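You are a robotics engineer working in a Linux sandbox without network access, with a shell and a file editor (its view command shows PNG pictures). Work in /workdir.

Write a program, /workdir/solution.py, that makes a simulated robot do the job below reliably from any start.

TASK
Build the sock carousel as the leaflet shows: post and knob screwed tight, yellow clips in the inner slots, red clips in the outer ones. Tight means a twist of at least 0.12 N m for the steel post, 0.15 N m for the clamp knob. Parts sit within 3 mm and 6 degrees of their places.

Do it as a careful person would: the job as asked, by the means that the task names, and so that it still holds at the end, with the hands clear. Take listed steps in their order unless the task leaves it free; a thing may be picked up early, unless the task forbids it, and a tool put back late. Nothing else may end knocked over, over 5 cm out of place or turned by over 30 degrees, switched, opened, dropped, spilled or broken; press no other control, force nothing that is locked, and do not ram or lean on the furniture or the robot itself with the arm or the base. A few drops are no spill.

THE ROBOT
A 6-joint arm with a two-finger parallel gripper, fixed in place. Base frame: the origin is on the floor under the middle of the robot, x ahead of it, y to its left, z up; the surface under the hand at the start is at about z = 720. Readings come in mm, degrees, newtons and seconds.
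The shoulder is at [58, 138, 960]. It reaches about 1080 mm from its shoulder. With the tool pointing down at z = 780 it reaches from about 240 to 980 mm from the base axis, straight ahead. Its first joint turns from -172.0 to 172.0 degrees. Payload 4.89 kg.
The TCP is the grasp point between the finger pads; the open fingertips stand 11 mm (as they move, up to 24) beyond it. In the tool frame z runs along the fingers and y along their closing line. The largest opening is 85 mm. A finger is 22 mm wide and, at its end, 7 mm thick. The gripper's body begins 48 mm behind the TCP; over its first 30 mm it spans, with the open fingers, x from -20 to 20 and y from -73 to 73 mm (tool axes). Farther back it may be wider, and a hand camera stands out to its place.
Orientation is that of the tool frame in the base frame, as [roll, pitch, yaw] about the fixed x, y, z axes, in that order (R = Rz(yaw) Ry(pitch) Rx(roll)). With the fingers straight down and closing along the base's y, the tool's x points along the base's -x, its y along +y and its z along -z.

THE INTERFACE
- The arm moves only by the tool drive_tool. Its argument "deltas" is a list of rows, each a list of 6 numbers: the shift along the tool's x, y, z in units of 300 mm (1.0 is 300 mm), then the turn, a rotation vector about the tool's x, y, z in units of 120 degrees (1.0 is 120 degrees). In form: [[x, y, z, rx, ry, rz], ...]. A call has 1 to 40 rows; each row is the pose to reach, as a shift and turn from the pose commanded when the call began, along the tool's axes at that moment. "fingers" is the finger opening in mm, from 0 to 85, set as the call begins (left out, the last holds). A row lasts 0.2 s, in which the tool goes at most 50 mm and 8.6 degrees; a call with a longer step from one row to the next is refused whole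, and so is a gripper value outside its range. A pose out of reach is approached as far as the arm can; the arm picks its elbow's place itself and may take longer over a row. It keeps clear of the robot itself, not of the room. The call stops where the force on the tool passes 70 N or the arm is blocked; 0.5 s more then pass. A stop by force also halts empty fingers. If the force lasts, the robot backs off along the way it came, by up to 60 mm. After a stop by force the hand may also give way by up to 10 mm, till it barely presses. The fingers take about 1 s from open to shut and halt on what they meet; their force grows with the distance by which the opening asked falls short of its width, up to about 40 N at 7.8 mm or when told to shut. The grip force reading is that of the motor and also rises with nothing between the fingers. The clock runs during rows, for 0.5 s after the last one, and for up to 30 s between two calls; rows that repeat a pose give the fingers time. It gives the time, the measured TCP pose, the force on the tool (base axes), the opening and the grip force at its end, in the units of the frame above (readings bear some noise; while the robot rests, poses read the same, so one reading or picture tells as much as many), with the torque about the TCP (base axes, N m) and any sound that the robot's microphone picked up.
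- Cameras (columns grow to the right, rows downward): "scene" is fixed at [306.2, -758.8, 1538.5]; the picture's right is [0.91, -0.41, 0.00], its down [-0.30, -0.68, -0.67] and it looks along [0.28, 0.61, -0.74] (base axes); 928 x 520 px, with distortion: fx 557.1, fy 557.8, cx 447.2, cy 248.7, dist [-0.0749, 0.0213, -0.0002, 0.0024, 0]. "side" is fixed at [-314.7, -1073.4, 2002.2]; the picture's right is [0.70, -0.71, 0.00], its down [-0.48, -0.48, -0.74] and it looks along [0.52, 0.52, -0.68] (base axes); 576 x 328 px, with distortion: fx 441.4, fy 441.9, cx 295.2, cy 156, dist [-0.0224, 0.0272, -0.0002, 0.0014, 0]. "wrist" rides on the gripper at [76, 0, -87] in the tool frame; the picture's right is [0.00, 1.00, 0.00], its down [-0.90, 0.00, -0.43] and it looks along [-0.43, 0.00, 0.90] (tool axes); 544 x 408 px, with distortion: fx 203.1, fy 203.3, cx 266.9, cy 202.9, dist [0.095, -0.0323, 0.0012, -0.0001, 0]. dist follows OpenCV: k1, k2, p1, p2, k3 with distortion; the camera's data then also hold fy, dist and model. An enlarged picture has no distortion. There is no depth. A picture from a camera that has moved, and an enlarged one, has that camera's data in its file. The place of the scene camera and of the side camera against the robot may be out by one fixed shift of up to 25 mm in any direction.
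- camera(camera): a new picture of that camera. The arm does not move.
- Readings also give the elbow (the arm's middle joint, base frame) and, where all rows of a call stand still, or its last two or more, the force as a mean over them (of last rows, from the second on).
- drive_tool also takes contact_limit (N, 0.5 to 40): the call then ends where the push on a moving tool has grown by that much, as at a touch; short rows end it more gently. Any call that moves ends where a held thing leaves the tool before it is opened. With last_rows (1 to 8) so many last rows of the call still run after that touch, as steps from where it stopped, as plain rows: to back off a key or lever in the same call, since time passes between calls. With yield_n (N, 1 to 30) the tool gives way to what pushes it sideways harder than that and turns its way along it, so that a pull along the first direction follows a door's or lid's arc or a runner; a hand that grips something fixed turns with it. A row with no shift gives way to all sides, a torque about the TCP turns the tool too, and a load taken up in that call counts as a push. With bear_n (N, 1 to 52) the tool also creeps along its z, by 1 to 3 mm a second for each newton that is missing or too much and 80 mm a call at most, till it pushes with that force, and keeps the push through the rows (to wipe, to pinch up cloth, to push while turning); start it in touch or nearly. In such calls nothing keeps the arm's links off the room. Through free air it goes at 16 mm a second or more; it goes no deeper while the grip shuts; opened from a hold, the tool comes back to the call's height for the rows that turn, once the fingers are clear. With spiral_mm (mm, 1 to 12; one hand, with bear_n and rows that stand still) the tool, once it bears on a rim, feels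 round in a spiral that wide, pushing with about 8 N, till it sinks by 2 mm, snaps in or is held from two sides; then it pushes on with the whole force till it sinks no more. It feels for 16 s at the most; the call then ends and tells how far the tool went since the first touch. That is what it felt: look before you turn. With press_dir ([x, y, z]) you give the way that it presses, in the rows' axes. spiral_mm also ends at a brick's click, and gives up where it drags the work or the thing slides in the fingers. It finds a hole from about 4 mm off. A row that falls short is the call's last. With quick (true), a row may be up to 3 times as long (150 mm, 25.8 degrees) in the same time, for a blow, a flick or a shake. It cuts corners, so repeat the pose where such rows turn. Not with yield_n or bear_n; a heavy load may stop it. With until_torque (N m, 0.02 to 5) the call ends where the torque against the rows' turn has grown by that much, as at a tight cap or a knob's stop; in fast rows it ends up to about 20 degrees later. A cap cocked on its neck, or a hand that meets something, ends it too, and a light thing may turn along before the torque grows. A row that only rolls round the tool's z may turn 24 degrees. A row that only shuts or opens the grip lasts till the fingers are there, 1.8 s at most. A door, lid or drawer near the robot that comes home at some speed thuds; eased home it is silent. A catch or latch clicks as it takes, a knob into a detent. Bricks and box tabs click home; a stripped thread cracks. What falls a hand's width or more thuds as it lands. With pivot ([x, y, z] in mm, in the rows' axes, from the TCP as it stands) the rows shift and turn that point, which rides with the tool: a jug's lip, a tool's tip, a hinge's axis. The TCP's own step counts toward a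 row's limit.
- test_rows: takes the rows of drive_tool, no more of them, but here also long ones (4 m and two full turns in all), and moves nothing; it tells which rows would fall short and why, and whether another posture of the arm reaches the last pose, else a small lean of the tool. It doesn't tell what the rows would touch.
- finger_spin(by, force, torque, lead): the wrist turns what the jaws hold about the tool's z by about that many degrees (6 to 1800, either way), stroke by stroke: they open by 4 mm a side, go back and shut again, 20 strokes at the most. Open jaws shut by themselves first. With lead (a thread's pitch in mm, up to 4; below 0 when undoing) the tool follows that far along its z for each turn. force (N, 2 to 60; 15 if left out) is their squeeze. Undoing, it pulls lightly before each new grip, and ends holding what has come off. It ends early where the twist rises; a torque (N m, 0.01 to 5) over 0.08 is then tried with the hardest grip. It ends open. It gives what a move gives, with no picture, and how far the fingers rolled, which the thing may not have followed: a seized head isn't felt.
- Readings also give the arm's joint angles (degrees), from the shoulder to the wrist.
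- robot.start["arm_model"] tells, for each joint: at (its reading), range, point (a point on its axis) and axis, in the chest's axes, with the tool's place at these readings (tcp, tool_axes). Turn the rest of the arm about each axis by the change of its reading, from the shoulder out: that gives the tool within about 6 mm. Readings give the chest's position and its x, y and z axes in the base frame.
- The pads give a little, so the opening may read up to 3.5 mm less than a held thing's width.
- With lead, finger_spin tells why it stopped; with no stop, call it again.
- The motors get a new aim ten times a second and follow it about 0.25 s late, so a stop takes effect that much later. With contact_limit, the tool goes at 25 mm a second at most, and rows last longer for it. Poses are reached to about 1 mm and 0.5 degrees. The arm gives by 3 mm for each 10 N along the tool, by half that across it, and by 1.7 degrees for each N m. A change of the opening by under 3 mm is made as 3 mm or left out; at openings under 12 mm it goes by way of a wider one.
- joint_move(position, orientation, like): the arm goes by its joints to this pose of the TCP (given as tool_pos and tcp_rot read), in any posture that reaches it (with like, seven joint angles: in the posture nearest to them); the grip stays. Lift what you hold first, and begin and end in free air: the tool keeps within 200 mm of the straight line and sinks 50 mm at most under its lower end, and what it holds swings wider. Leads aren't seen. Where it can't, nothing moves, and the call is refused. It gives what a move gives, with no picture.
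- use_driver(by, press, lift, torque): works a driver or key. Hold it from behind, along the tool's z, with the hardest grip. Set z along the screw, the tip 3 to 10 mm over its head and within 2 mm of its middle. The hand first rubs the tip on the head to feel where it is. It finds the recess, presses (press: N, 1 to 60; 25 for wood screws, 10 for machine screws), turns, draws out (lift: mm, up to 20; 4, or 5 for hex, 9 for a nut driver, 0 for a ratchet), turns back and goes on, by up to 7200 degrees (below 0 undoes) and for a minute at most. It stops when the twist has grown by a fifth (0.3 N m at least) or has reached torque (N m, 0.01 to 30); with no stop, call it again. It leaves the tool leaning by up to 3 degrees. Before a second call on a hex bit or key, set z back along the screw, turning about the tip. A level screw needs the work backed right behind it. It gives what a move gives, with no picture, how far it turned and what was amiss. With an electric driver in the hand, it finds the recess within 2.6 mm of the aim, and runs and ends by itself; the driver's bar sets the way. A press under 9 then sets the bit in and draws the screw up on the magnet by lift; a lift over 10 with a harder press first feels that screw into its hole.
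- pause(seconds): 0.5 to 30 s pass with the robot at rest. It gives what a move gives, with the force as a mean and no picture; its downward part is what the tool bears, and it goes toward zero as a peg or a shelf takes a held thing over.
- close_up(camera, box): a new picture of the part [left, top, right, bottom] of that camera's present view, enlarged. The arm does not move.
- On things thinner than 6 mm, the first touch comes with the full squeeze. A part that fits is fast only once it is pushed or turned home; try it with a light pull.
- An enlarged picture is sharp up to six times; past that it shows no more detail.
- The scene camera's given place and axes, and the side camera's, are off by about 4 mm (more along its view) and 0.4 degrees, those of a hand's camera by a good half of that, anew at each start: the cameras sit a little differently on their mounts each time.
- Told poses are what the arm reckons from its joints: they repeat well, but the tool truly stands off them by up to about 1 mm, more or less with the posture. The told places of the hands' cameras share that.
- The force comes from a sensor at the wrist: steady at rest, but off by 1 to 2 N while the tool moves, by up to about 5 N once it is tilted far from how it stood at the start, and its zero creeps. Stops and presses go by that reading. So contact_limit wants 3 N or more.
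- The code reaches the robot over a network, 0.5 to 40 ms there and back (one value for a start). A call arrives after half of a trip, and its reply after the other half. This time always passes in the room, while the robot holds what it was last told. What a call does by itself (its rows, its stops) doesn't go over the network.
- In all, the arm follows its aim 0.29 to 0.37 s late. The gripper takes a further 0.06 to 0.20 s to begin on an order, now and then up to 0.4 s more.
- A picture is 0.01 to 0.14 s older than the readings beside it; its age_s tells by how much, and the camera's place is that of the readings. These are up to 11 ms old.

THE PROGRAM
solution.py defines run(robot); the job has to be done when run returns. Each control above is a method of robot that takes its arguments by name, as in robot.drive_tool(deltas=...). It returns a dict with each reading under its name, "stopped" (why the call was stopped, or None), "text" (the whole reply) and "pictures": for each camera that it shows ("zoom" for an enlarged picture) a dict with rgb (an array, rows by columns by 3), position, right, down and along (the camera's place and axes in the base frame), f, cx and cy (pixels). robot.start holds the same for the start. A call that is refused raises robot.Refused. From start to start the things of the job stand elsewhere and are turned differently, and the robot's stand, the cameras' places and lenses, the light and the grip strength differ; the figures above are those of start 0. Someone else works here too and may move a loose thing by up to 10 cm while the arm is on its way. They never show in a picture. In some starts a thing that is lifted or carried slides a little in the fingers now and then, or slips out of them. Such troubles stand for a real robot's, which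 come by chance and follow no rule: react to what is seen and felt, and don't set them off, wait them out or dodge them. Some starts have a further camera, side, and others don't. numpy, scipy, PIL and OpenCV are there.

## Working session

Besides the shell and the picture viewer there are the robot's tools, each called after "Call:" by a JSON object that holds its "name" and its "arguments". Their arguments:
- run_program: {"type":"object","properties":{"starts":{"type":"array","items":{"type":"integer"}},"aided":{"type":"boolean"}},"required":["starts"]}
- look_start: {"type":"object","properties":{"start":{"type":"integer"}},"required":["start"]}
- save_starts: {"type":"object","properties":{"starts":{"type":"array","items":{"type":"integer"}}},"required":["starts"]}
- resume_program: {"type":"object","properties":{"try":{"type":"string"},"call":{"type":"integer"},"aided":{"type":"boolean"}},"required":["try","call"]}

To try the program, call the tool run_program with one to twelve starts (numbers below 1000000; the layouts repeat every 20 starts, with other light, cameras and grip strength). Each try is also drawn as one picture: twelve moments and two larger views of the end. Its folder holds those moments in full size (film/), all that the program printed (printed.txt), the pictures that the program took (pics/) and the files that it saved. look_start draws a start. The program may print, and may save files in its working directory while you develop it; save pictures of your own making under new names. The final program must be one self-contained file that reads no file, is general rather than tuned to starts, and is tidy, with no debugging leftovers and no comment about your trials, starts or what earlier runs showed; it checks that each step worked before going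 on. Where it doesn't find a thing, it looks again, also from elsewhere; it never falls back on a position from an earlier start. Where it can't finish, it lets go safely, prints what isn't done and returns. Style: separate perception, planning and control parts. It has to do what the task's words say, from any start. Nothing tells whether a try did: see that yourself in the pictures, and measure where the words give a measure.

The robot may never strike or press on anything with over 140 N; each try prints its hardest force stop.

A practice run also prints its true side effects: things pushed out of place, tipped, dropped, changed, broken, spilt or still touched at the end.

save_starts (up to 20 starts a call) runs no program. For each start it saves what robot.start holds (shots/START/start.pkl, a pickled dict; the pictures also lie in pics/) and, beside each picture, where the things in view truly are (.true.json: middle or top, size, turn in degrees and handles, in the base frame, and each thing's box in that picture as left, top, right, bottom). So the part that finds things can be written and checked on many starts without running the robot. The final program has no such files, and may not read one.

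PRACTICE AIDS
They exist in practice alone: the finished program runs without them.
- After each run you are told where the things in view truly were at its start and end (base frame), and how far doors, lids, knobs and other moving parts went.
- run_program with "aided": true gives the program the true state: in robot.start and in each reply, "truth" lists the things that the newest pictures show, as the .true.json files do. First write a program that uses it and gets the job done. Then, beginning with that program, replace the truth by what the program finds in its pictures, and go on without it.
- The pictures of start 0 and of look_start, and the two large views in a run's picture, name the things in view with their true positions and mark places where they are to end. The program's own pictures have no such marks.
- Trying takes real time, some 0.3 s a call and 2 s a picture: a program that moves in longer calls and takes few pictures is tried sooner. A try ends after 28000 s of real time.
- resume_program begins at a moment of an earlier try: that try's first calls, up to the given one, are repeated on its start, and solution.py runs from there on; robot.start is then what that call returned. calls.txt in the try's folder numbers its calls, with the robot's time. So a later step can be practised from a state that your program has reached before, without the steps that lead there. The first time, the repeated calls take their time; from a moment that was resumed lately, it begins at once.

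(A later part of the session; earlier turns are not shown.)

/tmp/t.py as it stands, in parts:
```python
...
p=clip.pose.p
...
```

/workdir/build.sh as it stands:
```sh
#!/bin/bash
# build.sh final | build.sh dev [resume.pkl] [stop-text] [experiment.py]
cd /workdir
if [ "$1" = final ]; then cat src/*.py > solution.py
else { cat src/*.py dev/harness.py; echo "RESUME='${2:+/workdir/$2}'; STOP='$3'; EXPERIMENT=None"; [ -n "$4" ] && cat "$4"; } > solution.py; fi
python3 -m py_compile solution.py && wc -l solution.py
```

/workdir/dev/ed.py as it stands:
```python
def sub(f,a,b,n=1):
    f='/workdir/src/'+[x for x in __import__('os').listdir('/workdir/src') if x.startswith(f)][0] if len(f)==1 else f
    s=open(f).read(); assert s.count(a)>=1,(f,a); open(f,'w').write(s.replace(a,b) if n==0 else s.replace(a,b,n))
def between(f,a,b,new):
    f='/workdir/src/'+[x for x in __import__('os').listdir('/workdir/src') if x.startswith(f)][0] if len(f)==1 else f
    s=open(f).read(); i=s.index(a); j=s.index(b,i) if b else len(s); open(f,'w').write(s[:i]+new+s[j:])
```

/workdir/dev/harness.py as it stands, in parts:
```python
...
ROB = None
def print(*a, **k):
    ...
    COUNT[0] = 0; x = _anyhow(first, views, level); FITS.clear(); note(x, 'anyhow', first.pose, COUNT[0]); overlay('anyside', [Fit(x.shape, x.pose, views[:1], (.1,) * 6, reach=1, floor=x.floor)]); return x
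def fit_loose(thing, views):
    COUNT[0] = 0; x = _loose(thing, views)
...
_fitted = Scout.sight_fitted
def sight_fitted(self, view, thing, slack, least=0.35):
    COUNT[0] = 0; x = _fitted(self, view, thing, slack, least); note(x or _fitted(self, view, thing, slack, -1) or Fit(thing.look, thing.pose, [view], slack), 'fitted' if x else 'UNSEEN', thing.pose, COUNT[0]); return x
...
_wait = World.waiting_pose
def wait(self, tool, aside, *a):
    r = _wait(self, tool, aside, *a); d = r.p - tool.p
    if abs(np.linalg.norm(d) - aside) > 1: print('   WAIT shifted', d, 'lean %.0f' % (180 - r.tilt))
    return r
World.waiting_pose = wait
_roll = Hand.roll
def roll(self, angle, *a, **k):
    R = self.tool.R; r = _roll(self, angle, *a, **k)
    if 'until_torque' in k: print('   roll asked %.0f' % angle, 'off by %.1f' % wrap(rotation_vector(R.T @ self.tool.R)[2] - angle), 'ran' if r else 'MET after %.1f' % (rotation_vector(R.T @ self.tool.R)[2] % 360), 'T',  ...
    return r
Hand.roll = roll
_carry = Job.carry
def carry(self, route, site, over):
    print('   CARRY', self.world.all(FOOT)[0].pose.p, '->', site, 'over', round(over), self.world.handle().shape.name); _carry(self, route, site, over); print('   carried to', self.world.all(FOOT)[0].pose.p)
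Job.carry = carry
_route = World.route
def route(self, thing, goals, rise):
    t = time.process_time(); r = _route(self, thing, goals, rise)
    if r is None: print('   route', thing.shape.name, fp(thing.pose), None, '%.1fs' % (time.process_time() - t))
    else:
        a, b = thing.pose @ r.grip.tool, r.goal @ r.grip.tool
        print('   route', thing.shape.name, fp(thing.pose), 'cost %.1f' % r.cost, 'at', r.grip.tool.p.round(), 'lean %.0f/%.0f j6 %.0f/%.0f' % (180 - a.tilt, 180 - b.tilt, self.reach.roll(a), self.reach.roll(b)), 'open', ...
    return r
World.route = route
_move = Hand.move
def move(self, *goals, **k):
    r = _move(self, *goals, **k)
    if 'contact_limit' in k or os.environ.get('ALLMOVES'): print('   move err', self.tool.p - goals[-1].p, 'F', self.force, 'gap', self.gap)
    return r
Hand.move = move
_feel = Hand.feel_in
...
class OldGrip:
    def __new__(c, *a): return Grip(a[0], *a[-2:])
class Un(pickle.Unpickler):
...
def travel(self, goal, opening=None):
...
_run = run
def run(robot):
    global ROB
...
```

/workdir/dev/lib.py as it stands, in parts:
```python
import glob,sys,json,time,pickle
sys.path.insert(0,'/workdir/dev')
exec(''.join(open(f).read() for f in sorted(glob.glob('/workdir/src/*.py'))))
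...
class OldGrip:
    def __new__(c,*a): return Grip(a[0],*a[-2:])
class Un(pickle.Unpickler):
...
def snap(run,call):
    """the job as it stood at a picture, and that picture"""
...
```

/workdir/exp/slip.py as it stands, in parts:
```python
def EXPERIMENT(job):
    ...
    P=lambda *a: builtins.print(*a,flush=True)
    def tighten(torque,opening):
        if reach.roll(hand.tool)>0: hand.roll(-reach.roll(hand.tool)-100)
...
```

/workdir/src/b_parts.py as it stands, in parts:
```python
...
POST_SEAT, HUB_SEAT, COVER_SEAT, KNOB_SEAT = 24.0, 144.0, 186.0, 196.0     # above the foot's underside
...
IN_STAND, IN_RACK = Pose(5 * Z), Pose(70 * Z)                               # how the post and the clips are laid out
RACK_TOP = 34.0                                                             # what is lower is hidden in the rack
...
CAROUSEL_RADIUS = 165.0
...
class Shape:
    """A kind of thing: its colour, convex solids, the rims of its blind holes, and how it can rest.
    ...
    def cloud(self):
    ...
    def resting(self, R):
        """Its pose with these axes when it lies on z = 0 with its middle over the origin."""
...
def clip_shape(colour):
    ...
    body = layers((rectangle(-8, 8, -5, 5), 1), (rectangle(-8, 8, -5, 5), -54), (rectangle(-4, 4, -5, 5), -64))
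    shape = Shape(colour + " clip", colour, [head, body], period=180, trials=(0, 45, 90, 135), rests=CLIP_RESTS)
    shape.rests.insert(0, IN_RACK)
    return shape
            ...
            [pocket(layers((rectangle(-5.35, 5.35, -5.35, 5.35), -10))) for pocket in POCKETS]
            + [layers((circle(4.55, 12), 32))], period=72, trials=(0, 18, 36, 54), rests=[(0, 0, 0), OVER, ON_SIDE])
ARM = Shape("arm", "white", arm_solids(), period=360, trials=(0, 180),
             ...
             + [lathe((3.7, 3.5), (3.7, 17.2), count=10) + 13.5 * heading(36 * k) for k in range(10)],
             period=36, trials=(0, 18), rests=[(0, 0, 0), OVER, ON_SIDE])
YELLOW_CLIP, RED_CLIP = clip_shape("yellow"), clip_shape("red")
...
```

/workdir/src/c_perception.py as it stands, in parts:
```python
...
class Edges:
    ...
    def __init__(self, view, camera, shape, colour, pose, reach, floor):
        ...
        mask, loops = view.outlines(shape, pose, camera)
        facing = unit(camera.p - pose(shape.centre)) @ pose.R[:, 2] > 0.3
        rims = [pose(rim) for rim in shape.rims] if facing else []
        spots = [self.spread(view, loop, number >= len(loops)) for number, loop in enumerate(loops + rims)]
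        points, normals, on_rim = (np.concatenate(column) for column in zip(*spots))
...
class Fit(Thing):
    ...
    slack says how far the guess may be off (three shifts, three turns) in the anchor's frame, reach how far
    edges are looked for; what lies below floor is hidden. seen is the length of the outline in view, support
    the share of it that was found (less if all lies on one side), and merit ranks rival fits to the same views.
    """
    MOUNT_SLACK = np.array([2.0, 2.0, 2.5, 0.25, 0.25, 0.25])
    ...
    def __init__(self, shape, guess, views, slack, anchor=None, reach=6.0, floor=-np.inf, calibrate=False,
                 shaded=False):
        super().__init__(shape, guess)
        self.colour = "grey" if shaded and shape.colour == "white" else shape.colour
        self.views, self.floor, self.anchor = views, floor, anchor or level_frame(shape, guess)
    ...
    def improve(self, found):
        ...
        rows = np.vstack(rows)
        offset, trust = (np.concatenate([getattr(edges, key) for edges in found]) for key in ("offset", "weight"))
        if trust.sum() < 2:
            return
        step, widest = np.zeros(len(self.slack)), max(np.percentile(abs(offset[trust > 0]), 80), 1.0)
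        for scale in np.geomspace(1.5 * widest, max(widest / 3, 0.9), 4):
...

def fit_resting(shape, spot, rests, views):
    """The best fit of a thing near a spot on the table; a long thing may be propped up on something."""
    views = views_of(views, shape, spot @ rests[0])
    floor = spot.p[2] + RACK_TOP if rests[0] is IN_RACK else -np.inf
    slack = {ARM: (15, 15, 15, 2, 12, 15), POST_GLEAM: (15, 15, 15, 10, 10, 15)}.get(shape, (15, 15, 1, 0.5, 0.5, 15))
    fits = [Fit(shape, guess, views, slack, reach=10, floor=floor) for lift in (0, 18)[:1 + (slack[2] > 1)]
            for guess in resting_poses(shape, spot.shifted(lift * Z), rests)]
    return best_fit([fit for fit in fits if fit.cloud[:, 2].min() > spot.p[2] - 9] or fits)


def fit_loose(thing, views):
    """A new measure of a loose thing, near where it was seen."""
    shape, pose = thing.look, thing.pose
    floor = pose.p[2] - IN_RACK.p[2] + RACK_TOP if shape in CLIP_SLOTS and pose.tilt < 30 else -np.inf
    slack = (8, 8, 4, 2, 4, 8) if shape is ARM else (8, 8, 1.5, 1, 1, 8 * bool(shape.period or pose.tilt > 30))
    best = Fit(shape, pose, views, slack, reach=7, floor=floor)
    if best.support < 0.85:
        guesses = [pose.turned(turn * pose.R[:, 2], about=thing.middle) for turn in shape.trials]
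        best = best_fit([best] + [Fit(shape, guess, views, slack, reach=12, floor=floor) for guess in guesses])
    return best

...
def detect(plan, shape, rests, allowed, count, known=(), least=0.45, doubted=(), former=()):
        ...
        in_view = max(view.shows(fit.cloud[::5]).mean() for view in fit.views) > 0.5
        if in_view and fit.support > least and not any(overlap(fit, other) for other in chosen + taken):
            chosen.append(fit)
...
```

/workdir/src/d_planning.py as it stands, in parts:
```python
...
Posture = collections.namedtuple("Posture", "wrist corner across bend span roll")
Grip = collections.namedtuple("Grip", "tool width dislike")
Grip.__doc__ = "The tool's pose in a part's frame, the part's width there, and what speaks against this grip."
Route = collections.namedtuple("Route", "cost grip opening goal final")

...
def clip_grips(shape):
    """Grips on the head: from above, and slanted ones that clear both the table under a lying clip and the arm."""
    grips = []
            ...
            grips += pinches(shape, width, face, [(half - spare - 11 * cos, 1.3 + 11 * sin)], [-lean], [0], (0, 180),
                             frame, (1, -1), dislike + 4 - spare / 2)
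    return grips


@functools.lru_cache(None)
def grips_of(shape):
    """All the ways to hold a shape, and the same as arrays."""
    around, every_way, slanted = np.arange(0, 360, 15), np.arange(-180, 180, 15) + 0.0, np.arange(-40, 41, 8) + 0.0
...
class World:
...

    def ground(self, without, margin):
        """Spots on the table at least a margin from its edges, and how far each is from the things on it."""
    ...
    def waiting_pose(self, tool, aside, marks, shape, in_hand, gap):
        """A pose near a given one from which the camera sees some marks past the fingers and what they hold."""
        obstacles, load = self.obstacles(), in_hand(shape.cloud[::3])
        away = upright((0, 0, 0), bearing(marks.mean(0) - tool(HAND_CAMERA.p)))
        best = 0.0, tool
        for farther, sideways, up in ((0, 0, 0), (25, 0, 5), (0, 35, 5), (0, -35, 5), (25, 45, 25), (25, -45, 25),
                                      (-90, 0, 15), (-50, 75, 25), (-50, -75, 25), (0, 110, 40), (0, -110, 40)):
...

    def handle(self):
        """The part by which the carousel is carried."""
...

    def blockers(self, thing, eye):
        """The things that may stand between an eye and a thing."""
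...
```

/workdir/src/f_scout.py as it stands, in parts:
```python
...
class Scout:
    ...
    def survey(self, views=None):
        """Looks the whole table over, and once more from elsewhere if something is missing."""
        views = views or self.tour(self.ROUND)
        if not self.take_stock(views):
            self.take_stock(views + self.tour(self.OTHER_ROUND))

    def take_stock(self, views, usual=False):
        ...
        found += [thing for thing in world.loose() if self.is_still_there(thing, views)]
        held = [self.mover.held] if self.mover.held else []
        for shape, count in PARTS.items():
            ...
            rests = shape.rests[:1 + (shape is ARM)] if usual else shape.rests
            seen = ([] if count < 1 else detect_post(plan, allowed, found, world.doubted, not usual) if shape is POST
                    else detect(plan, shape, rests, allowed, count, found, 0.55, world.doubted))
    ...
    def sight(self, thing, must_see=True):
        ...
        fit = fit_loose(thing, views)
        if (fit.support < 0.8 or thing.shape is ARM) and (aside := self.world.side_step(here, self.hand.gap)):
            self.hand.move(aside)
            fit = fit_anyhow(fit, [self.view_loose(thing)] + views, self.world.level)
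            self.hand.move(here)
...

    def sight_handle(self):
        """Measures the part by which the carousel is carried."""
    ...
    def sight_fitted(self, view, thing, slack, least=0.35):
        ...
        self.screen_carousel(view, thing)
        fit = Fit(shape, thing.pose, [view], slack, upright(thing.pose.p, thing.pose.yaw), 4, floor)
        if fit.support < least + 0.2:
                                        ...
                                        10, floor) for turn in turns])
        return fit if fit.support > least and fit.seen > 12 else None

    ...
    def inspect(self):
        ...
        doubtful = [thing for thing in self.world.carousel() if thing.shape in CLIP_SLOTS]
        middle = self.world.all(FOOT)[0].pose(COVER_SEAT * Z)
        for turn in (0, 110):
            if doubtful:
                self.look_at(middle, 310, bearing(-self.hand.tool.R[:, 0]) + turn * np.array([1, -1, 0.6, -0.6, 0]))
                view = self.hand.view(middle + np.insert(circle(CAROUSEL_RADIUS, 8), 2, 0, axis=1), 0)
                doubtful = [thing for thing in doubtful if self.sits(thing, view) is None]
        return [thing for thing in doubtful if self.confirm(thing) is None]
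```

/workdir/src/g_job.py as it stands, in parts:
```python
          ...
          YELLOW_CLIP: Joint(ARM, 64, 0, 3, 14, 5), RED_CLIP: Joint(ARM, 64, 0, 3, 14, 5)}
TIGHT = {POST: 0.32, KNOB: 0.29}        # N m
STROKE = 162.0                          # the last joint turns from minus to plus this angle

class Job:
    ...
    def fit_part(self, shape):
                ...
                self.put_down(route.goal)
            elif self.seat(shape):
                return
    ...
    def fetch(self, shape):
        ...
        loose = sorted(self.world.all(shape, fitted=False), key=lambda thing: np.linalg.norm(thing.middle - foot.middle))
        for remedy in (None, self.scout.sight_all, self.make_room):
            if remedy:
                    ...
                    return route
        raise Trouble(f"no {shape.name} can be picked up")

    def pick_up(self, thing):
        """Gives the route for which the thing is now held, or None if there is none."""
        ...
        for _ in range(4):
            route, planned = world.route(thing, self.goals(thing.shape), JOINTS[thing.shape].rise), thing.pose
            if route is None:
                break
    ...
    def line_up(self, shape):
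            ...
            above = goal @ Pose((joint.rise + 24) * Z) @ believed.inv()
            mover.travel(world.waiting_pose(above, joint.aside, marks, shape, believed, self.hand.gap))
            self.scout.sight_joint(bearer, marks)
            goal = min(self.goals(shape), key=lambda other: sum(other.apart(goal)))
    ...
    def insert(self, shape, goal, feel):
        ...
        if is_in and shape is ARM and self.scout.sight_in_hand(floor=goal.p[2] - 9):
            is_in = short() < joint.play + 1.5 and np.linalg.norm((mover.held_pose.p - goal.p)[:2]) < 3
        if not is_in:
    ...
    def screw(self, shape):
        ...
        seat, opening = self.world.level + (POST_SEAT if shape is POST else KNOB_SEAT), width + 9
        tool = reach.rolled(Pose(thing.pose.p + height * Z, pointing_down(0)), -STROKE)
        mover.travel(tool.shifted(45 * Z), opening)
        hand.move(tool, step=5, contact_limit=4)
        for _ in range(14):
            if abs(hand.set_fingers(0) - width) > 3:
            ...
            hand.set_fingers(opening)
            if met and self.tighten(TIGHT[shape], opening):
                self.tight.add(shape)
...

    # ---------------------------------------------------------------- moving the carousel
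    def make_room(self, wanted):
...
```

Call:
{"name": "resume_program", "arguments": {"try": "021_start63", "call": 481}}

```text
start 63: the program ran to its end; ended at 1256 s after 135 calls; force stops 0; side effects: none; picture: runs/024_start63/film.png
truly, at the start (base frame, mm): carousel foot middle [680.0, -99.0, 738.0], turned -117.0 degrees; pocketed hub middle [590.0, 61.0, 736.0], turned -150.0 degrees; white carousel arm middle [462.0, 203.0, 726.0], turned 76.0 degrees; white carousel arm middle [566.0, 314.0, 742.0], turned 102.0 degrees; white carousel arm middle [680.0, 328.0, 735.0], turned 77.0 degrees; white carousel arm middle [761.0, 113.0, 726.0], turned 167.0 degrees; white carousel arm middle [759.0, 317.0, 736.0], turned 118.0 degrees; round hub cover middle [695.0, -247.0, 725.0], turned -11.0 degrees; yellow sock clip middle [544.0, -321.0, 764.0], turned -92.0 degrees; yellow sock clip middle [594.0, -323.0, 764.0], turned -92.0 degrees; yellow sock clip middle [644.0, -325.0, 764.0], turned -92.0 degrees; yellow sock clip middle [694.0, -326.0, 764.0], turned -92.0 degrees; yellow sock clip middle [744.0, -328.0, 764.0], turned -92.0 degrees; red sock clip middle [595.0, -412.0, 764.0], turned -89.0 degrees; red sock clip middle [645.0, -412.0, 764.0], turned -89.0 degrees; red sock clip middle [695.0, -411.0, 764.0], turned -89.0 degrees
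truly, at the end (base frame, mm): carousel foot middle [662.0, -72.0, 738.0], turned -118.0 degrees; pocketed hub middle [662.0, -71.0, 880.0], turned 177.0 degrees; white carousel arm middle [745.0, -103.0, 888.0], turned -21.0 degrees; white carousel arm middle [577.0, -96.0, 888.0], turned -164.0 degrees; white carousel arm middle [658.0, -160.0, 888.0], turned -92.0 degrees; white carousel arm middle [614.0, 3.0, 888.0], turned 123.0 degrees; white carousel arm middle [717.0, -3.0, 888.0], turned 51.0 degrees; round hub cover middle [662.0, -72.0, 911.0], turned 9.0 degrees; yellow sock clip middle [544.0, -321.0, 764.0], turned -92.0 degrees; yellow sock clip middle [594.0, -323.0, 764.0], turned -92.0 degrees; yellow sock clip middle [644.0, -325.0, 764.0], turned -92.0 degrees; yellow sock clip middle [694.0, -326.0, 764.0], turned -92.0 degrees; yellow sock clip middle [744.0, -328.0, 764.0], turned -92.0 degrees; red sock clip middle [595.0, -412.0, 764.0], turned -89.0 degrees; red sock clip middle [645.0, -412.0, 764.0], turned -89.0 degrees; red sock clip middle [695.0, -411.0, 764.0], turned -89.0 degrees
grip [ 0.    0.   26.48] par 0.98 31.6 19.5 [ 0.  -2.1  1.1]
hop 1 40 5 5 [-16.7  33.3  10.6] [ 1.4 -7.1  0.3] [-0.32 -0.15 -0.03] 32.8 None
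  down [-16.   31.3   9.6] [ 1.4 -5.3 -2.5] [ 0.14 -0.1   0.  ] 32.8
the foot is not where it was
hand moved [-16.   31.3   0. ] foot moved [-2.83  1.06  0.  ]
grip [ 0.    0.   26.48] par 0.98 31.2 19.9 [ 0.  -1.5  0.6]
hop 1 40 5 8 [-16.8  36.5  12.6] [ -0.2  -0.8 -19.1] [ 0.14 -0.01  0.  ] 31.2 None
  down [-16.5  36.    0.6] [ -0.2  -0.5 -17.2] [0.05 0.01 0.01] 31.2
hand moved [-16.5  36.    0. ] foot moved [-15.32  35.8    0.  ]
grip [ 0.    0.   26.48] par 0.98 31.2 19.6 [ 0.2 -2.7  1.2]
hop 1 70 5 8 [ 28.3 -59.8  14.5] [-4.6  7.1  4.8] [0.47 0.32 0.02] 33.5 None
  down [ 28.5 -59.4  14.5] [-2.4  5.2  1.1] [ 0.12  0.08 -0.07] 33.5
hand moved [ 28.5 -59.4   0. ] foot moved [ 30.76 -57.25   0.  ]
grip [ 0.    0.   26.48] par 0.11 33.5 19.6 [2.3 0.9 0.4]
hop 0 40 5 8 [-19.   33.    8.9] [ 2.5 -4.9 -9.2] [-0.03 -0.04 -0.02] 33.5 None
  down [-16.6  29.9   8.1] [ 3.3 -4.4 -1.6] [ 0.09 -0.06  0.02] 33.5
the foot is not where it was
hand moved [-16.6  29.9   0. ] foot moved [1.66 2.99 0.  ]
grip [ 0.    0.   26.48] par 0.99 31.2 20.1 [ 0.1 -2.2  0.9]
hop 1 25 4 5 [-10.8  19.8   7.3] [ 3.2 -6.7 -4.1] [-0.41 -0.15  0.02] 32.4 None
  down [-9.4 17.4  6.4] [ 2.4 -5.4 -1.8] [-0.02 -0.06  0.02] 32.0
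the foot is not where it was
hand moved [-9.4 17.4  0. ] foot moved [-4.72 -3.71  0.  ]
grip [ 0.    0.   26.48] par 0.98 31.6 19.6 [ 0.  -2.5  0.2]
hop 1 70 4 6 [-28.6  60.5  13.8] [ 4.  -7.7  6.7] [-0.43 -0.48  0.  ] 34.1 None
  down [-27.7  59.4  13.9] [ 2.1 -4.6 -1.1] [ 0.21 -0.06  0.06] 33.5
hand moved [-27.7  59.4   0. ] foot moved [-28.39  50.41   0.  ]
```

```bash
cd /workdir && cat > exp/drag3.py <<'E'
def EXPERIMENT(job):
    hand,mover,world,reach=job.hand,job.mover,job.world,job.world.reach
    P=lambda *a: builtins.print(*a,flush=True)
    A=world.all(FOOT)[0].pose.p.copy(); B=np.array([645,-30,A[2]]); d=B-A
    def grab(par,shape,deep):
        knob=world.all(shape,True)[0]; best=None
        for g in grips_of(shape)[0]:
            t=knob.pose@g.tool
            if t.tilt>179 and reach.strain(t.p,t.R)<2 and abs(g.tool.p[:2]).max()<1:
                c=g.dislike+10*abs(abs(t.R[:,1]@unit(d))-par)
                if best is None or c<best[0]: best=c,g
        g=best[1]; mover.travel(knob.pose@g.tool@Pose(-HOVER*Z),g.width+14); job.scout.sight_handle()
        mover.take(knob,g,knob.pose@g.tool@Pose(deep*Z)); P('grip',g.tool.p,'par',(hand.tool.R[:,1]@unit(d)).round(2),hand.gap,ROB.last['finger_force'],hand.force)
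    def done(start):
        moved=(hand.tool.p-start.p)*(1,1,0); was=world.all(FOOT)[0].pose.p.copy()
        world.move_carousel(Pose(moved)); mover.let_go()
        try: job.scout.find_carousel_again()
        except Trouble as e: P(e); job.scout.survey()
        P('hand moved',moved,'foot moved',world.all(FOOT)[0].pose.p-was)
    for par,shape,deep,up,wait in ((1,COVER,0,14,0),(0,COVER,0,14,0),(1,COVER,0,40,10),(0,COVER,-2,14,5),(0.5,COVER,0,40,10)):
        grab(par,shape,deep); s=hand.tool; here=world.all(FOOT)[0].pose.p
        goal=B if np.linalg.norm(here-A)<np.linalg.norm(here-B) else A; sh=(goal-here)*(1,1,0)
        hand.move(s.shifted(up*Z),step=4); P('up',hand.tool.p-s.p,hand.force,hand.gap,hand.stopped)
        if hand.force[2]<-15:
            if wait: hand.read(ROB.pause(seconds=wait)); P('waited',hand.force,hand.gap)
            hand.move(s.shifted(up*Z+sh),step=10); P('over',hand.tool.p-s.p,hand.force,hand.torque,hand.gap,hand.stopped)
            hand.move(hand.tool.shifted((s.p-hand.tool.p)*Z-10*Z),step=3,contact_limit=12); P('  down',hand.tool.p-s.p,hand.force,hand.torque,hand.gap)
        done(s)
E
./build.sh dev runs/021_start63/ck0481.pkl "" exp/drag3.py
```

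```text
2212 solution.py
```

Call:
{"name": "resume_program", "arguments": {"try": "021_start63", "call": 481}}

```text
start 63: the program ran to its end; ended at 1168 s after 63 calls; force stops 0; side effects: none; picture: runs/025_start63/film.png
truly, at the start (base frame, mm): carousel foot middle [680.0, -99.0, 738.0], turned -117.0 degrees; pocketed hub middle [590.0, 61.0, 736.0], turned -150.0 degrees; white carousel arm middle [462.0, 203.0, 726.0], turned 76.0 degrees; white carousel arm middle [566.0, 314.0, 742.0], turned 102.0 degrees; white carousel arm middle [680.0, 328.0, 735.0], turned 77.0 degrees; white carousel arm middle [761.0, 113.0, 726.0], turned 167.0 degrees; white carousel arm middle [759.0, 317.0, 736.0], turned 118.0 degrees; round hub cover middle [695.0, -247.0, 725.0], turned -11.0 degrees; yellow sock clip middle [544.0, -321.0, 764.0], turned -92.0 degrees; yellow sock clip middle [594.0, -323.0, 764.0], turned -92.0 degrees; yellow sock clip middle [644.0, -325.0, 764.0], turned -92.0 degrees; yellow sock clip middle [694.0, -326.0, 764.0], turned -92.0 degrees; yellow sock clip middle [744.0, -328.0, 764.0], turned -92.0 degrees; red sock clip middle [595.0, -412.0, 764.0], turned -89.0 degrees; red sock clip middle [645.0, -412.0, 764.0], turned -89.0 degrees; red sock clip middle [695.0, -411.0, 764.0], turned -89.0 degrees
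truly, at the end (base frame, mm): carousel foot middle [646.0, -30.0, 738.0], turned -118.0 degrees; pocketed hub middle [646.0, -30.0, 880.0], turned 176.0 degrees; white carousel arm middle [728.0, -63.0, 888.0], turned -22.0 degrees; white carousel arm middle [560.0, -52.0, 888.0], turned -166.0 degrees; white carousel arm middle [641.0, -118.0, 888.0], turned -94.0 degrees; white carousel arm middle [599.0, 45.0, 888.0], turned 122.0 degrees; white carousel arm middle [703.0, 38.0, 888.0], turned 50.0 degrees; round hub cover middle [646.0, -30.0, 911.0], turned 8.0 degrees; yellow sock clip middle [544.0, -321.0, 764.0], turned -92.0 degrees; yellow sock clip middle [594.0, -323.0, 764.0], turned -92.0 degrees; yellow sock clip middle [644.0, -325.0, 764.0], turned -92.0 degrees; yellow sock clip middle [694.0, -326.0, 764.0], turned -92.0 degrees; yellow sock clip middle [744.0, -328.0, 764.0], turned -92.0 degrees; red sock clip middle [595.0, -412.0, 764.0], turned -89.0 degrees; red sock clip middle [645.0, -412.0, 764.0], turned -89.0 degrees; red sock clip middle [695.0, -411.0, 764.0], turned -89.0 degrees
grip [ 0.   0.  21.8] par 1.0 54.0 20.1 [ 0.5 -0.8  0. ]
up [ 1.   0.2 13.4] [ -0.3  -0.4 -19.3] 54.0 None
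over [-34.1  69.7  14.4] [ -0.3  -1.  -19.8] [ 0.13 -0.02  0.  ] 54.0 None
  down [-33.5  69.4   0.1] [  1.2   0.1 -16.1] [-0.04 -0.01  0.  ] 54.0
hand moved [-33.5  69.4   0. ] foot moved [-33.68  70.42   0.  ]
grip [ 0.   0.  21.8] par -0.05 54.0 19.6 [ 1.9  0.6 -1. ]
up [ 0.2 -0.5 13.7] [ -0.7  -0.7 -20.6] 54.0 None
over [ 31.9 -69.2  13.9] [ -0.6  -0.1 -19.5] [ 0.02 -0.03  0.  ] 54.0 None
  down [ 32.7 -69.5   1. ] [  0.9  -0.4 -16.3] [-0.05  0.06  0.01] 54.0
hand moved [ 32.7 -69.5   0. ] foot moved [ 33.34 -69.24   0.  ]
grip [ 0.   0.  21.8] par 1.0 54.0 19.0 [ 0.  -1.2 -0.2]
up [ 0.3  0.3 39.8] [  0.2  -0.8 -20. ] 54.0 None
waited [  0.1  -0.7 -19.7] 54.0
over [-34.1  69.1  39.9] [ -1.   -1.  -19.4] [ 0.12 -0.12  0.  ] 54.0 None
  down [-33.8  69.    0.3] [ -1.   -0.4 -16.5] [ 0.04 -0.05  0.01] 54.0
hand moved [-33.8  69.    0. ] foot moved [-34.07  69.23   0.  ]
grip [ 0.   0.  21.8] par -0.05 54.0 19.6 [-0.1 -0.3  0.8]
up [ 0.  -0.4 13.3] [ -0.4  -0.2 -19.3] 54.0 None
waited [ -0.5  -0.2 -19.4] 54.0
over [ 31.9 -68.1  13.7] [ -0.6   0.4 -19.5] [-0.05 -0.06  0.  ] 54.0 None
  down [ 33.5 -68.7   0.1] [  0.6  -1.  -16.2] [ 0.06 -0.01  0.01] 54.0
hand moved [ 33.5 -68.7   0. ] foot moved [ 33.07 -68.26   0.  ]
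grip [ 0.   0.  21.8] par 0.55 54.3 19.7 [ 0.2 -0.2  0.8]
up [ 0.4 -0.1 38.8] [ -0.2  -0.4 -20.2] 54.3 None
waited [  0.1  -0.5 -20. ] 54.0
over [-33.5  69.3  40.2] [  0.   -0.4 -19.9] [ 0.07 -0.02  0.01] 54.0 None
  down [-33.4  68.8  -0.3] [ -0.5  -0.5 -16.7] [ 0.05 -0.06  0.01] 54.0
hand moved [-33.4  68.8  -0. ] foot moved [-33.72  69.59   0.  ]
```

```bash
cd /workdir && cp -r src src_025 && cat > /tmp/e1.py <<'E'
import sys; sys.path.insert(0,'/workdir/dev')
from ed import *
# ---- parts
sub('b','''    shape = Shape(colour + " clip", colour, [head, body], period=180, trials=(0, 45, 90, 135), rests=CLIP_RESTS)''',
'''    shape = Shape(colour + " clip", colour, [head, body], period=180, trials=(0, 45, 90, 135),
                  rests=CLIP_RESTS + [(0, 0, 0), OVER])''')
sub('b','''            + [layers((circle(4.55, 12), 32))], period=72, trials=(0, 18, 36, 54), rests=[(0, 0, 0), OVER, ON_SIDE])''',
'''            + [layers((circle(4.55, 12), z)) for z in (0, 32)],
            period=72, trials=(0, 18, 36, 54), rests=[(0, 0, 0), OVER, ON_SIDE])''')
sub('b','''             period=36, trials=(0, 18), rests''','''             [layers((circle(4.2, 12), 0))], period=36, trials=(0, 18), rests''')
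# ---- perception
sub('c','''        facing = unit(camera.p - pose(shape.centre)) @ pose.R[:, 2] > 0.3
        rims = [pose(rim) for rim in shape.rims] if facing else []
''','''        facing = unit(camera.p - pose(shape.centre)) @ pose.R[:, 2]
        rims = [pose(rim) for rim in shape.rims if facing * np.sign(rim[0, 2] - shape.centre[2]) > 0.3]
''')
sub('c','''        offset, trust = (np.concatenate([getattr(edges, key) for edges in found]) for key in ("offset", "weight"))
        if trust.sum() < 2:
            return
''','''        offset, trust, on_rim = (np.concatenate([getattr(edges, key) for edges in found])
                                 for key in ("offset", "weight", "on_rim"))
        if trust.sum() < 2:
            return
        trust = trust * np.where(on_rim, self.rim_trust, 1)
''')
sub('c','''                 shaded=False):
        super().__init__(shape, guess)
''','''                 shaded=False, rim_trust=1.0):
        super().__init__(shape, guess)
        self.rim_trust = rim_trust
''')
between('f','''        fit = Fit(shape, thing.pose, [view], slack, upright(thing.pose.p, thing.pose.yaw), 4, floor)''','''        return fit if fit.support > least and fit.seen > 12''',
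'''        measure = functools.partial(Fit, shape, views=[view], anchor=upright(thing.pose.p, thing.pose.yaw), floor=floor,
                                    rim_trust=RIM_TRUST if shape is HUB else 1)
        fit = measure(thing.pose, slack=slack, reach=4)
        if fit.support < least + 0.2:
            turns = np.arange(-2, 3) * shape.period / 5 if shape in (HUB, KNOB) else [0]
            fit = best_fit([fit] + [measure(thing.pose.turned(turn * Z), slack=np.multiply(slack, 2), reach=10)
                                    for turn in turns])
''')
E
python3 /tmp/e1.py && cat > dev/t_hub.py <<'E'
exec(open('/workdir/dev/lib.py').read())
import re,os
from multiprocessing import Pool
def one(a):
    global RIM_TRUST
    d,n,miss=a
    try: job,v=snap(d,n)
    except Exception as e: return None
    if not job.mover.held or job.mover.held.shape is not ARM: return None
    job.scout.sight_in_hand(v); hub=job.world.all(HUB,True)[0]; sc=v.screen.copy(); out=[]
    goal=min(job.goals(ARM),key=lambda g:g.apart(job.mover.held_pose)[1]); pk=hub.pose.inv()@goal
    for RIM_TRUST in (1,4,10):
        v.screen=sc.copy(); f=job.scout.sight_fitted(v,hub,(1,1,.5,1,1,5),0.65) or job.scout.sight_fitted(v,hub,(1,1,.5,1,1,5),-1)
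        e=f.found[0]; out.append((goal.inv()((f.pose@pk).p)[:2],f.support,e.matched[e.on_rim].mean() if e.on_rim.any() else 0,f.seen,wrap(f.pose.yaw-hub.pose.yaw)))
    return d,n,miss,out
jobs=[]
for d in sorted(glob.glob('/workdir/runs/020*')+glob.glob('/workdir/runs/021*')):
    L=open(d+'/log.txt').read().split('\n')
    for i,l in enumerate(L):
        if re.search('(fitted|UNSEEN) hub',l):
            m=[x for x in L[i+1:i+4] if 'move err' in x]; z=float(re.search(r'err \[(.*?)\]',m[0])[1].split()[2]) if m else 0
            jobs.append((os.path.basename(d),int(l[1:].split()[0]),'U' if 'UNSEEN' in l else 'X' if z>10 else ' '))
R=[r for r in Pool(4).map(one,jobs) if r]
for d,n,miss,o in R:
    if miss!=' ' or np.linalg.norm(o[0][0]-o[2][0])>0.4 or min(x[1] for x in o)<0.7: print(d[:3],d[9:],n,miss,'n',o[0][3],' | '.join('%s s%.2f r%.2f y%.1f'%(x[0].round(1),x[1],x[2],x[4]) for x in o))
print(len(R),[np.mean([o[k][1] for *_,o in R]).round(3) for k in range(3)],[np.mean([o[k][2] for *_,o in R]).round(3) for k in range(3)])
E
python3 dev/t_hub.py
```

```text
020 50 223 X n 55 [-1.1  0.1] s0.93 r1.00 y0.8 | [-1.3 -0.1] s0.93 r1.00 y0.7 | [-1.3 -0.1] s0.93 r1.00 y0.6
020 50 229 X n 51 [-0.7 -0.1] s0.94 r1.00 y-1.3 | [-0.8 -0.2] s0.94 r1.00 y-1.4 | [-0.8 -0.2] s0.94 r1.00 y-1.4
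020 50 276   n 49 [-0.4 -1.1] s0.87 r1.00 y1.8 | [-0.4 -1.7] s0.86 r1.00 y1.4 | [-0.3 -1.8] s0.87 r1.00 y1.6
020 50 315 X n 89 [ 1.1 -0.4] s0.66 r0.58 y-1.2 | [-1.  -0.5] s0.86 r1.00 y0.8 | [-1.  -0.5] s0.87 r1.00 y0.8
020 50 321 U n 87 [1.  0.1] s0.61 r0.62 y-1.1 | [-2.1 -0. ] s0.83 r0.88 y1.8 | [-2.1 -0.1] s0.83 r0.88 y1.8
020 53 129 X n 142 [ 0.2 -0.3] s0.92 r1.00 y0.0 | [ 0.1 -0.4] s0.92 r1.00 y0.1 | [ 0.1 -0.4] s0.92 r1.00 y0.1
020 54 160 X n 124 [0.8 0.6] s0.90 r1.00 y-0.4 | [0.8 0.6] s0.90 r1.00 y-0.4 | [0.9 0.7] s0.90 r1.00 y-0.4
020 54 197 X n 69 [ 1.9 -0.4] s0.65 r0.48 y-0.0 | [-0.1 -0.4] s0.94 r1.00 y-0.4 | [-0.  -0.4] s0.94 r1.00 y-0.3
020 54 203 X n 69 [1.6 0.3] s0.67 r0.52 y-0.1 | [-0.7  0.3] s0.93 r1.00 y0.1 | [-0.6  0.3] s0.93 r1.00 y0.1
020 55 114 X n 176 [ 1.  -0.3] s0.91 r1.00 y-0.0 | [ 1.  -0.3] s0.91 r1.00 y0.0 | [ 1.  -0.4] s0.91 r1.00 y0.0
020 55 120 X n 173 [0.2 0.1] s0.88 r1.00 y-0.0 | [0.2 0.1] s0.89 r1.00 y-0.1 | [0.2 0.1] s0.89 r1.00 y-0.1
020 55 184   n 68 [-0.9 -1.2] s0.95 r1.00 y-3.2 | [-1.4 -0.9] s0.95 r1.00 y-3.2 | [-1.6 -0.9] s0.95 r1.00 y-3.3
020 61 109 X n 55 [0.4 1.1] s0.90 r1.00 y-0.5 | [0.4 1. ] s0.90 r1.00 y-0.2 | [0.3 1.1] s0.90 r1.00 y-0.1
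020 61 115 X n 50 [-0.8  0.3] s0.89 r1.00 y1.3 | [-0.8  0.2] s0.89 r1.00 y1.5 | [-0.9  0.2] s0.89 r1.00 y1.8
020 61 153 X n 119 [0.4 1.1] s0.93 r1.00 y0.1 | [0.4 1.2] s0.92 r1.00 y0.2 | [0.5 1.1] s0.92 r1.00 y0.1
021 66 153 X n 140 [0.1 1.2] s0.93 r1.00 y1.9 | [0.1 1.2] s0.93 r1.00 y2.0 | [0.1 1.3] s0.93 r1.00 y2.0
021 68 175 U n 69 [ 2.5 -0.7] s0.62 r0.41 y-0.3 | [ 0.1 -0.8] s0.95 r1.00 y-0.7 | [ 0.2 -0.7] s0.95 r1.00 y-0.7
021 68 201 U n 67 [ 2.5 -0.9] s0.60 r0.43 y-0.9 | [ 0.  -0.9] s0.95 r1.00 y-0.8 | [ 0.1 -0.9] s0.95 r1.00 y-0.7
021 76 195   n 69 [1. 1.] s0.75 r0.48 y0.7 | [-0.3  1. ] s0.83 r1.00 y0.8 | [-0.4  1.1] s0.84 r1.00 y0.9
021 77 115 X n 178 [0.6 0.4] s0.91 r1.00 y0.1 | [0.6 0.4] s0.90 r1.00 y0.1 | [0.5 0.4] s0.90 r1.00 y0.1
021 77 121 X n 174 [ 0.6 -0.1] s0.90 r1.00 y0.2 | [ 0.5 -0.1] s0.91 r1.00 y0.2 | [ 0.5 -0.1] s0.90 r1.00 y0.2
021 77 129 X n 164 [-3.  -1.7] s0.89 r1.00 y0.6 | [-3.  -1.7] s0.89 r1.00 y0.6 | [-3.1 -1.7] s0.89 r1.00 y0.6
021 77 137 U n 187 [0.8 0.4] s0.20 r0.20 y1.8 | [0.9 0.5] s0.19 r0.18 y2.1 | [0.9 0.4] s0.19 r0.19 y2.3
021 77 199 X n 117 [-0.5 -0.2] s0.94 r1.00 y0.3 | [-0.7 -0.3] s0.95 r1.00 y0.2 | [-0.7 -0.4] s0.94 r1.00 y0.2
021 77 205 X n 121 [ 0.3 -0.2] s0.95 r1.00 y-0.6 | [ 0.2 -0.3] s0.95 r1.00 y-0.5 | [ 0.2 -0.4] s0.95 r1.00 y-0.6
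86 [np.float64(0.895), np.float64(0.914), np.float64(0.915)] [np.float64(0.938), np.float64(0.977), np.float64(0.977)]
```

```bash
cd /workdir && cat > /tmp/e2.py <<'E'
import sys; sys.path.insert(0,'/workdir/dev')
from ed import *
sub('f','rim_trust=RIM_TRUST if shape is HUB else 1)','rim_trust=5 if shape is HUB else 1)')
sub('c','''    edges are looked for; what lies below floor is hidden. seen is the length of the outline in view, support
    the share of it that was found (less if all lies on one side), and merit ranks rival fits to the same views.
''','''    edges are looked for; what lies below floor is hidden, and rim_trust weighs rims against the outline.
    seen is the length of the outline in view, support the share of it that was found (less if all lies on one
    side), and merit ranks rival fits to the same views.
''')
# ---- grips
sub('d','''Grip = collections.namedtuple("Grip", "tool width dislike")
Grip.__doc__ = "The tool's pose in a part's frame, the part's width there, and what speaks against this grip."
''','''Grip = collections.namedtuple("Grip", "tool width dislike fits", defaults=[True])
Grip.__doc__ = """The tool's pose in a part's frame, the part's width there, what speaks against this grip, and
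whether it leaves free what goes into the joint."""
''')
sub('d','''    """Grips on the head: from above, and slanted ones that clear both the table under a lying clip and the arm."""''',
'''    """Grips on the head, from above or slanted to clear both the table and the arm; on the body, just to move it."""''')
sub('d','''                             frame, (1, -1), dislike + 4 - spare / 2)
    return grips
''','''                             frame, (1, -1), dislike + 4 - spare / 2)
    for width, half, turn in ((10, 8, 0), (16, 5, 90)):
        grips += [grip._replace(fits=False) for grip in pinches(
            shape, width, (-half, half, -54, -2), [(0, -17), (0, -38)], np.arange(-180, 180, 22.5), (half - 2, 0),
            (0, 180), upright((0, 0, 0), turn), dislike=3)]
    return grips
''')
sub('d','''    """All the ways to hold a shape, and the same as arrays."""''','''    """All the ways to hold a shape, and what speaks against each."""''')
between('d','''    def route(self, thing, goals, rise):''','''    def ground(self''','''    def route(self, thing, goals, rise, anyhow=False):
        """How to take a thing to one of its goals or to a place where it can be gripped anew.

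        With anyhow, a place will do even if it doesn't lead on to a goal at once.
        """
        shape, obstacles, dislike = thing.shape, self.obstacles(thing), self.dislike(thing.shape)
        if obstacles.overhang(thing.cloud):
            return None
        source, target = Stance(shape, [thing.pose], obstacles), Stance(shape, goals, obstacles, rise)
        for_fitting = dislike + [0 if grip.fits else np.inf for grip in source.grips]
        best = transfer(source, target, for_fitting)
        total = best.cost
        if total > self.REGRIP_COST + 6 and source.is_open():
            for rank, rest in enumerate(LAYOVERS[shape]):
                for pose in self.layovers(thing, shape.resting(rotation(rest)), 30 if any(rest) else 360):
                    ceiling = total - self.REGRIP_COST
                    layover = Stance(shape, [pose], obstacles)
                    onward = transfer(layover, target, for_fitting, ceiling)
                    later = onward.cost if onward.grip else 60 + 20 * rank if anyhow else np.inf
                    first = transfer(source, layover, 0.4 * dislike, ceiling - later, False) if later < ceiling else None
                    if first and first.grip:
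                        best, total = first, first.cost + later + self.REGRIP_COST
        return best if best.grip else None

''')
sub('d','''        """A pose near a given one from which the camera sees some marks past the fingers and what they hold."""''',
'''        """A pose near a given one from which the camera sees some marks past the fingers and their load, or None."""''')
sub('d','''        best = 0.0, tool
        for farther''','''        best = 0.05, None
        for farther''')
between('d','''    def handle(self):''','''    def blockers(''','''    def crest(self):
        """The uppermost of the screwed parts."""
        return (self.all(KNOB, fitted=True) or self.all(POST, fitted=True) or self.all(FOOT))[0]

    def handle(self):
        """The part by which the carousel is carried; the jaws hold the wide cover better than the knob on it."""
        return self.all(COVER, fitted=True)[0] if self.crest().shape is KNOB else self.crest()

    def carrying_route(self, site):
        handle = self.handle()
        goal = handle.pose.shifted((site - self.all(FOOT)[0].pose.p) * (1, 1, 0))
        route = transfer(Stance(handle.shape, [handle.pose], self.obstacles(handle)),
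                         Stance(handle.shape, [goal], self.obstacles(*self.carousel())), self.dislike(handle.shape))
        return route if route.grip else None

    def ground_under(self, thing):
        """The height of the table or, for a thing that lies up on them, of the arms."""
        return self.level + COVER_SEAT * (thing.middle[2] > self.level + HUB_SEAT)

''')
# ---- scout
between('f','''    def sight_handle(self):''','''    def sight_fitted(''','''    def sight_crest(self):
        """Measures the carousel by its uppermost screwed part."""
        crest = self.world.crest()
        fit = self.sight_fitted(self.mover.view(crest.marks, 16), crest, (4, 4, 0.7, 0.2, 0.2, 5 * bool(crest.shape.period)))
        if fit is None:
            raise Trouble(f"the {crest.shape.name} is not where it was")
        self.world.move_carousel(Pose((fit.middle - crest.pose(fit.shape.centre)) * (1, 1, 0)))

''')
sub('f','''        if (fit.support < 0.8 or thing.shape is ARM) and (aside''','''        if (fit.support < 0.8 or thing.shape in (ARM, KNOB)) and (aside''')
sub('f','''[self.view_loose(thing)] + views, self.world.level)''','''[self.view_loose(thing)] + views, self.world.ground_under(thing))''')
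sub('f','''        """Looks the whole table over, and once more from elsewhere if something is missing."""
        views = views or self.tour(self.ROUND)
        if not self.take_stock(views):
            self.take_stock(views + self.tour(self.OTHER_ROUND))
''','''        """Looks the whole table over; if something is missing, the arms too, and the table from elsewhere."""
        views = views or self.tour(self.ROUND)
        if not self.take_stock(views) and not self.search_crown():
            self.take_stock(views + self.tour(self.OTHER_ROUND))

    def missing(self, shape, things):
        """How many of a kind are neither among some things nor in the hand."""
        return PARTS[shape] - sum(thing.shape is shape for thing in things + [self.mover.held] if thing)

    def view_crown(self, turn):
        """A picture of all the arms from above, with the hand turned by about an angle either way."""
        middle = self.world.all(FOOT)[0].pose(COVER_SEAT * Z)
        self.look_at(middle, 310, bearing(-self.hand.tool.R[:, 0]) + turn * np.array([1, -1, 0.6, -0.6, 0]))
        return self.mover.view(middle + np.insert(circle(CAROUSEL_RADIUS, 8), 2, 0, axis=1), 0)

    def search_crown(self):
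        """Looks for small parts that have come to lie on the arms; tells whether nothing is missing now."""
        world = self.world
        lost = [shape for shape in (KNOB, *CLIP_SLOTS) if self.missing(shape, world.things) > 0]
        if lost and world.all(ARM, fitted=True):
            middle = world.all(FOOT)[0].pose(COVER_SEAT * Z)
            plan = Plan([self.view_crown(turn) for turn in (0, 110)], middle[2], middle, CAROUSEL_RADIUS + 40)
            for shape in lost:
                rests = [Pose() if rest is IN_RACK else rest for rest in shape.rests]
                known = [thing for thing in world.all(shape) if thing.middle[2] > world.level + HUB_SEAT]
                seen = detect(plan, shape, rests, True, self.missing(shape, world.things), known, 0.6, world.doubted)
                world.things += [Thing(shape, fit.pose) for fit in seen]
        return all(self.missing(shape, world.things) < 1 for shape in PARTS)
''')
between('f','''        held = [self.mover.held] if self.mover.held else []''','''            seen = ([] if count < 1''','''        for shape in PARTS:
            count = self.missing(shape, found)
            rests = shape.rests[:1 + (shape is ARM)] if usual else shape.rests
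''')
between('f','''        middle = self.world.all(FOOT)[0].pose(COVER_SEAT * Z)
        for turn in (0, 110):
            if doubtful:''','''                doubtful = [thing for thing in doubtful if self.sits''','''        for turn in (0, 110):
            if doubtful:
                view = self.view_crown(turn)
''')
# ---- detection on supports
between('c','''def fit_resting(''','''def fit_loose(''','''def fit_resting(shape, spot, rests, views):
    """The best fit of a thing near a spot on the table; one that is long, or out of its usual attitude and not
    well matched, may be propped up on something."""
    views = views_of(views, shape, spot @ rests[0])
    floor = spot.p[2] + RACK_TOP if rests[0] is IN_RACK else -np.inf

    def best(lifts, slack):
        fits = [Fit(shape, guess, views, slack, reach=10, floor=floor)
                for lift in lifts for guess in resting_poses(shape, spot.shifted(lift * Z), rests)]
        return best_fit([fit for fit in fits if fit.cloud[:, 2].min() > spot.p[2] - 9] or fits)

    if shape in (ARM, POST_GLEAM):
        return best((0, 18), (15, 15, 15, 2, 12, 15) if shape is ARM else (15, 15, 15, 10, 10, 15))
    fit = best([0], (15, 15, 1, 0.5, 0.5, 15))
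    if 0.2 < fit.support < 0.7 and shape in PARTS and rests[0] is not shape.rests[0]:
        return best_fit([fit, best((8, 30), (15, 15, 12, 10, 10, 15))])
    return fit


''')
sub('c','''        if in_view and fit.support > least and not any(''','''        if in_view and fit.seen > 24 and fit.support > least and not any(''')
# ---- job
sub('g','''TIGHT = {POST: 0.32, KNOB: 0.29}        # N m
''','''TIGHT, AMPLE = {POST: 0.12, KNOB: 0.15}, 0.29       # N m: the twist that is asked for, and the one aimed at
''')
sub('g','''STROKE = 162.0                          # the last''','''STROKE = 162.0                                      # the last''')
sub('g','''            elif self.seat(shape):''','''            elif self.mover.grip.fits and self.seat(shape):''')
between('g','''        for remedy in (None, self.scout.sight_all, self.make_room):''','''        raise Trouble(f"no {shape.name} can be picked up")''',
'''        for remedy, anyhow in ((None, False), (self.scout.sight_all, False), (self.make_room, False), (None, True)):
            if remedy:
                remedy(loose)
            for thing in loose:
                if route := self.pick_up(thing, anyhow):
                    return route
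''')
sub('g','''    def pick_up(self, thing):''','''    def pick_up(self, thing, anyhow=False):''')
sub('g','''            route, planned = world.route(thing, self.goals(thing.shape), JOINTS[thing.shape].rise), thing.pose
''','''            planned = thing.pose
            route = world.route(thing, self.goals(thing.shape), JOINTS[thing.shape].rise, anyhow)
''')
sub('g','''            mover.travel(world.waiting_pose(above, joint.aside, marks, shape, believed, self.hand.gap))
''','''            beside = world.waiting_pose(above, joint.aside, marks, shape, believed, self.hand.gap)
            if beside is None:
                return None
            mover.travel(beside)
''')
sub('g','''np.linalg.norm((mover.held_pose.p - goal.p)[:2]) < 3''','''np.linalg.norm((mover.held_pose.p - goal.p)[:2]) < 7''')
sub('g','''is_in = short() < joint.play + 1.5 and''','''is_in = short() < joint.play + 3 and''')
sub('g','''        tool = reach.rolled(Pose(thing.pose.p + height * Z, pointing_down(0)), -STROKE)
        mover.travel(tool.shifted(45 * Z), opening)
        hand.move(tool, step=5, contact_limit=4)
''','''        axes = reach.rolled(Pose(thing.pose.p + height * Z, pointing_down(0)), -STROKE).R
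        mover.travel(Pose(thing.pose.p + (height + 55) * Z, axes), opening)
        self.scout.sight_crest()
        hand.move(Pose(thing.pose.p + (height + 45) * Z, axes), Pose(thing.pose.p + height * Z, axes), step=5,
                  contact_limit=4)
''')
sub('g','''            if met and self.tighten(TIGHT[shape], opening):''','''            if (met or left - sink < 0.1) and self.tighten(opening) > TIGHT[shape] + 0.03:''')
between('g','''    def tighten(''','''    # ---------------------------------------------------------------- moving''','''    def tighten(self, opening):
        """Turns on in small steps from a fresh grip; gives the greatest twist before the fingers slid or stopped."""
        hand, most = self.hand, 0.0
        if self.world.reach.roll(hand.tool) > 90:
            hand.roll(-108)
        rest = hand.torque[2]
        hand.set_fingers(0)
        for step in range(14):
            most = max(most, hand.torque[2] - rest) if hand.roll(4, step=2, until_torque=AMPLE) else AMPLE
            if most >= AMPLE or step > 2 and most < 0.07:
                break
        hand.set_fingers(opening)
        return most

''')
between('g','''    def carry(self, route, site, over):''','''def run(robot):''','''    def carry(self, route, site, over):
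        """Lifts the carousel to a site; the bare foot may just as well skim the table."""
        world, mover, hand, handle = self.world, self.mover, self.hand, self.world.handle()
        mover.travel(handle.pose @ route.grip.tool @ Pose(-HOVER * Z), route.opening)
        self.scout.sight_crest()
        laden, skims = hand.force[2] - 8, handle.shape is FOOT and not over
        mover.take(handle, route.grip, handle.pose @ route.grip.tool)
        start, up, shift = hand.tool, (8 if skims else over + 14) * Z, (site - world.all(FOOT)[0].pose.p) * (1, 1, 0)
        if hand.move(start.shifted(up), step=4) and hand.force[2] < laden:
            hand.move(start.shifted(up + shift), step=5, contact_limit=15 if skims else 4)
        if hand.force[2] < laden:
            hand.move(hand.tool.shifted((start.p - hand.tool.p) * Z - 10 * Z), step=3, contact_limit=12)
        world.move_carousel(Pose((hand.tool.p - start.p) * (1, 1, 0)))
        mover.let_go()
        self.scout.find_carousel_again()


''')
H='/workdir/dev/harness.py'
sub(H,'''def route(self, thing, goals, rise):
    t = time.process_time(); r = _route(self, thing, goals, rise)''','''def route(self, thing, goals, rise, *a):
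    t = time.process_time(); r = _route(self, thing, goals, rise, *a)''')
sub(H,'''    r = _wait(self, tool, aside, *a); d = r.p - tool.p
''','''    r = _wait(self, tool, aside, *a)
    if r is None: print('   WAIT none, lean %.0f' % (180 - tool.tilt)); return r
    d = r.p - tool.p
''')
sub(H,'''    if 'until_torque' in k: print(''','''    if 'until_torque' in k and angle > 5: print(''')
sub(H,'''_carry = Job.carry''','''_tighten = Job.tighten
def tighten(self, o):
    n = ROB.n; r = _tighten(self, o); print('   TIGHTEN %.2f' % r, 'calls', ROB.n - n); return r
Job.tighten = tighten
_take = Mover.take
def take(self, *a):
    _take(self, *a)
    if self.held.shape is POST: print('   GRIPFORCE', ROB.last['finger_force'])
Mover.take = take
_carry = Job.carry''')
for f in (H,'/workdir/dev/lib.py'): sub(f,"return Grip(a[0], *a[-2:])" if f==H else "return Grip(a[0],*a[-2:])","return Grip(*a)")
E
python3 /tmp/e2.py && ./build.sh dev && cat /tmp/t.py | head -30
```

```text
2257 solution.py
exec(open('/workdir/dev/lib.py').read())
job,v=snap('020_start61',501)
w=job.world
print(len(grips_of(RED_CLIP)[0]))
clip=w.all(RED_CLIP,fitted=False)[0]
def show(r):
    if r is None: print(None); return
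    a,b=clip.pose@r.grip.tool,r.goal@r.grip.tool
    print('cost %.1f w %d'%(r.cost,r.grip.width),r.grip.tool.p.round(1),'lean %.0f/%.0f j6 %.0f/%.0f'%(180-a.tilt,180-b.tilt,w.reach.roll(a),w.reach.roll(b)),r.opening,r.final)
show(w.route(clip,job.goals(RED_CLIP),64))
p=clip.pose.p
for rest in RED_CLIP.rests[1:]:
  for yaw in range(0,360,30):
    clip.pose=upright((p[0],p[1],w.level),yaw)@rest
    print(yaw,end=' ');show(w.route(clip,job.goals(RED_CLIP),64))
```

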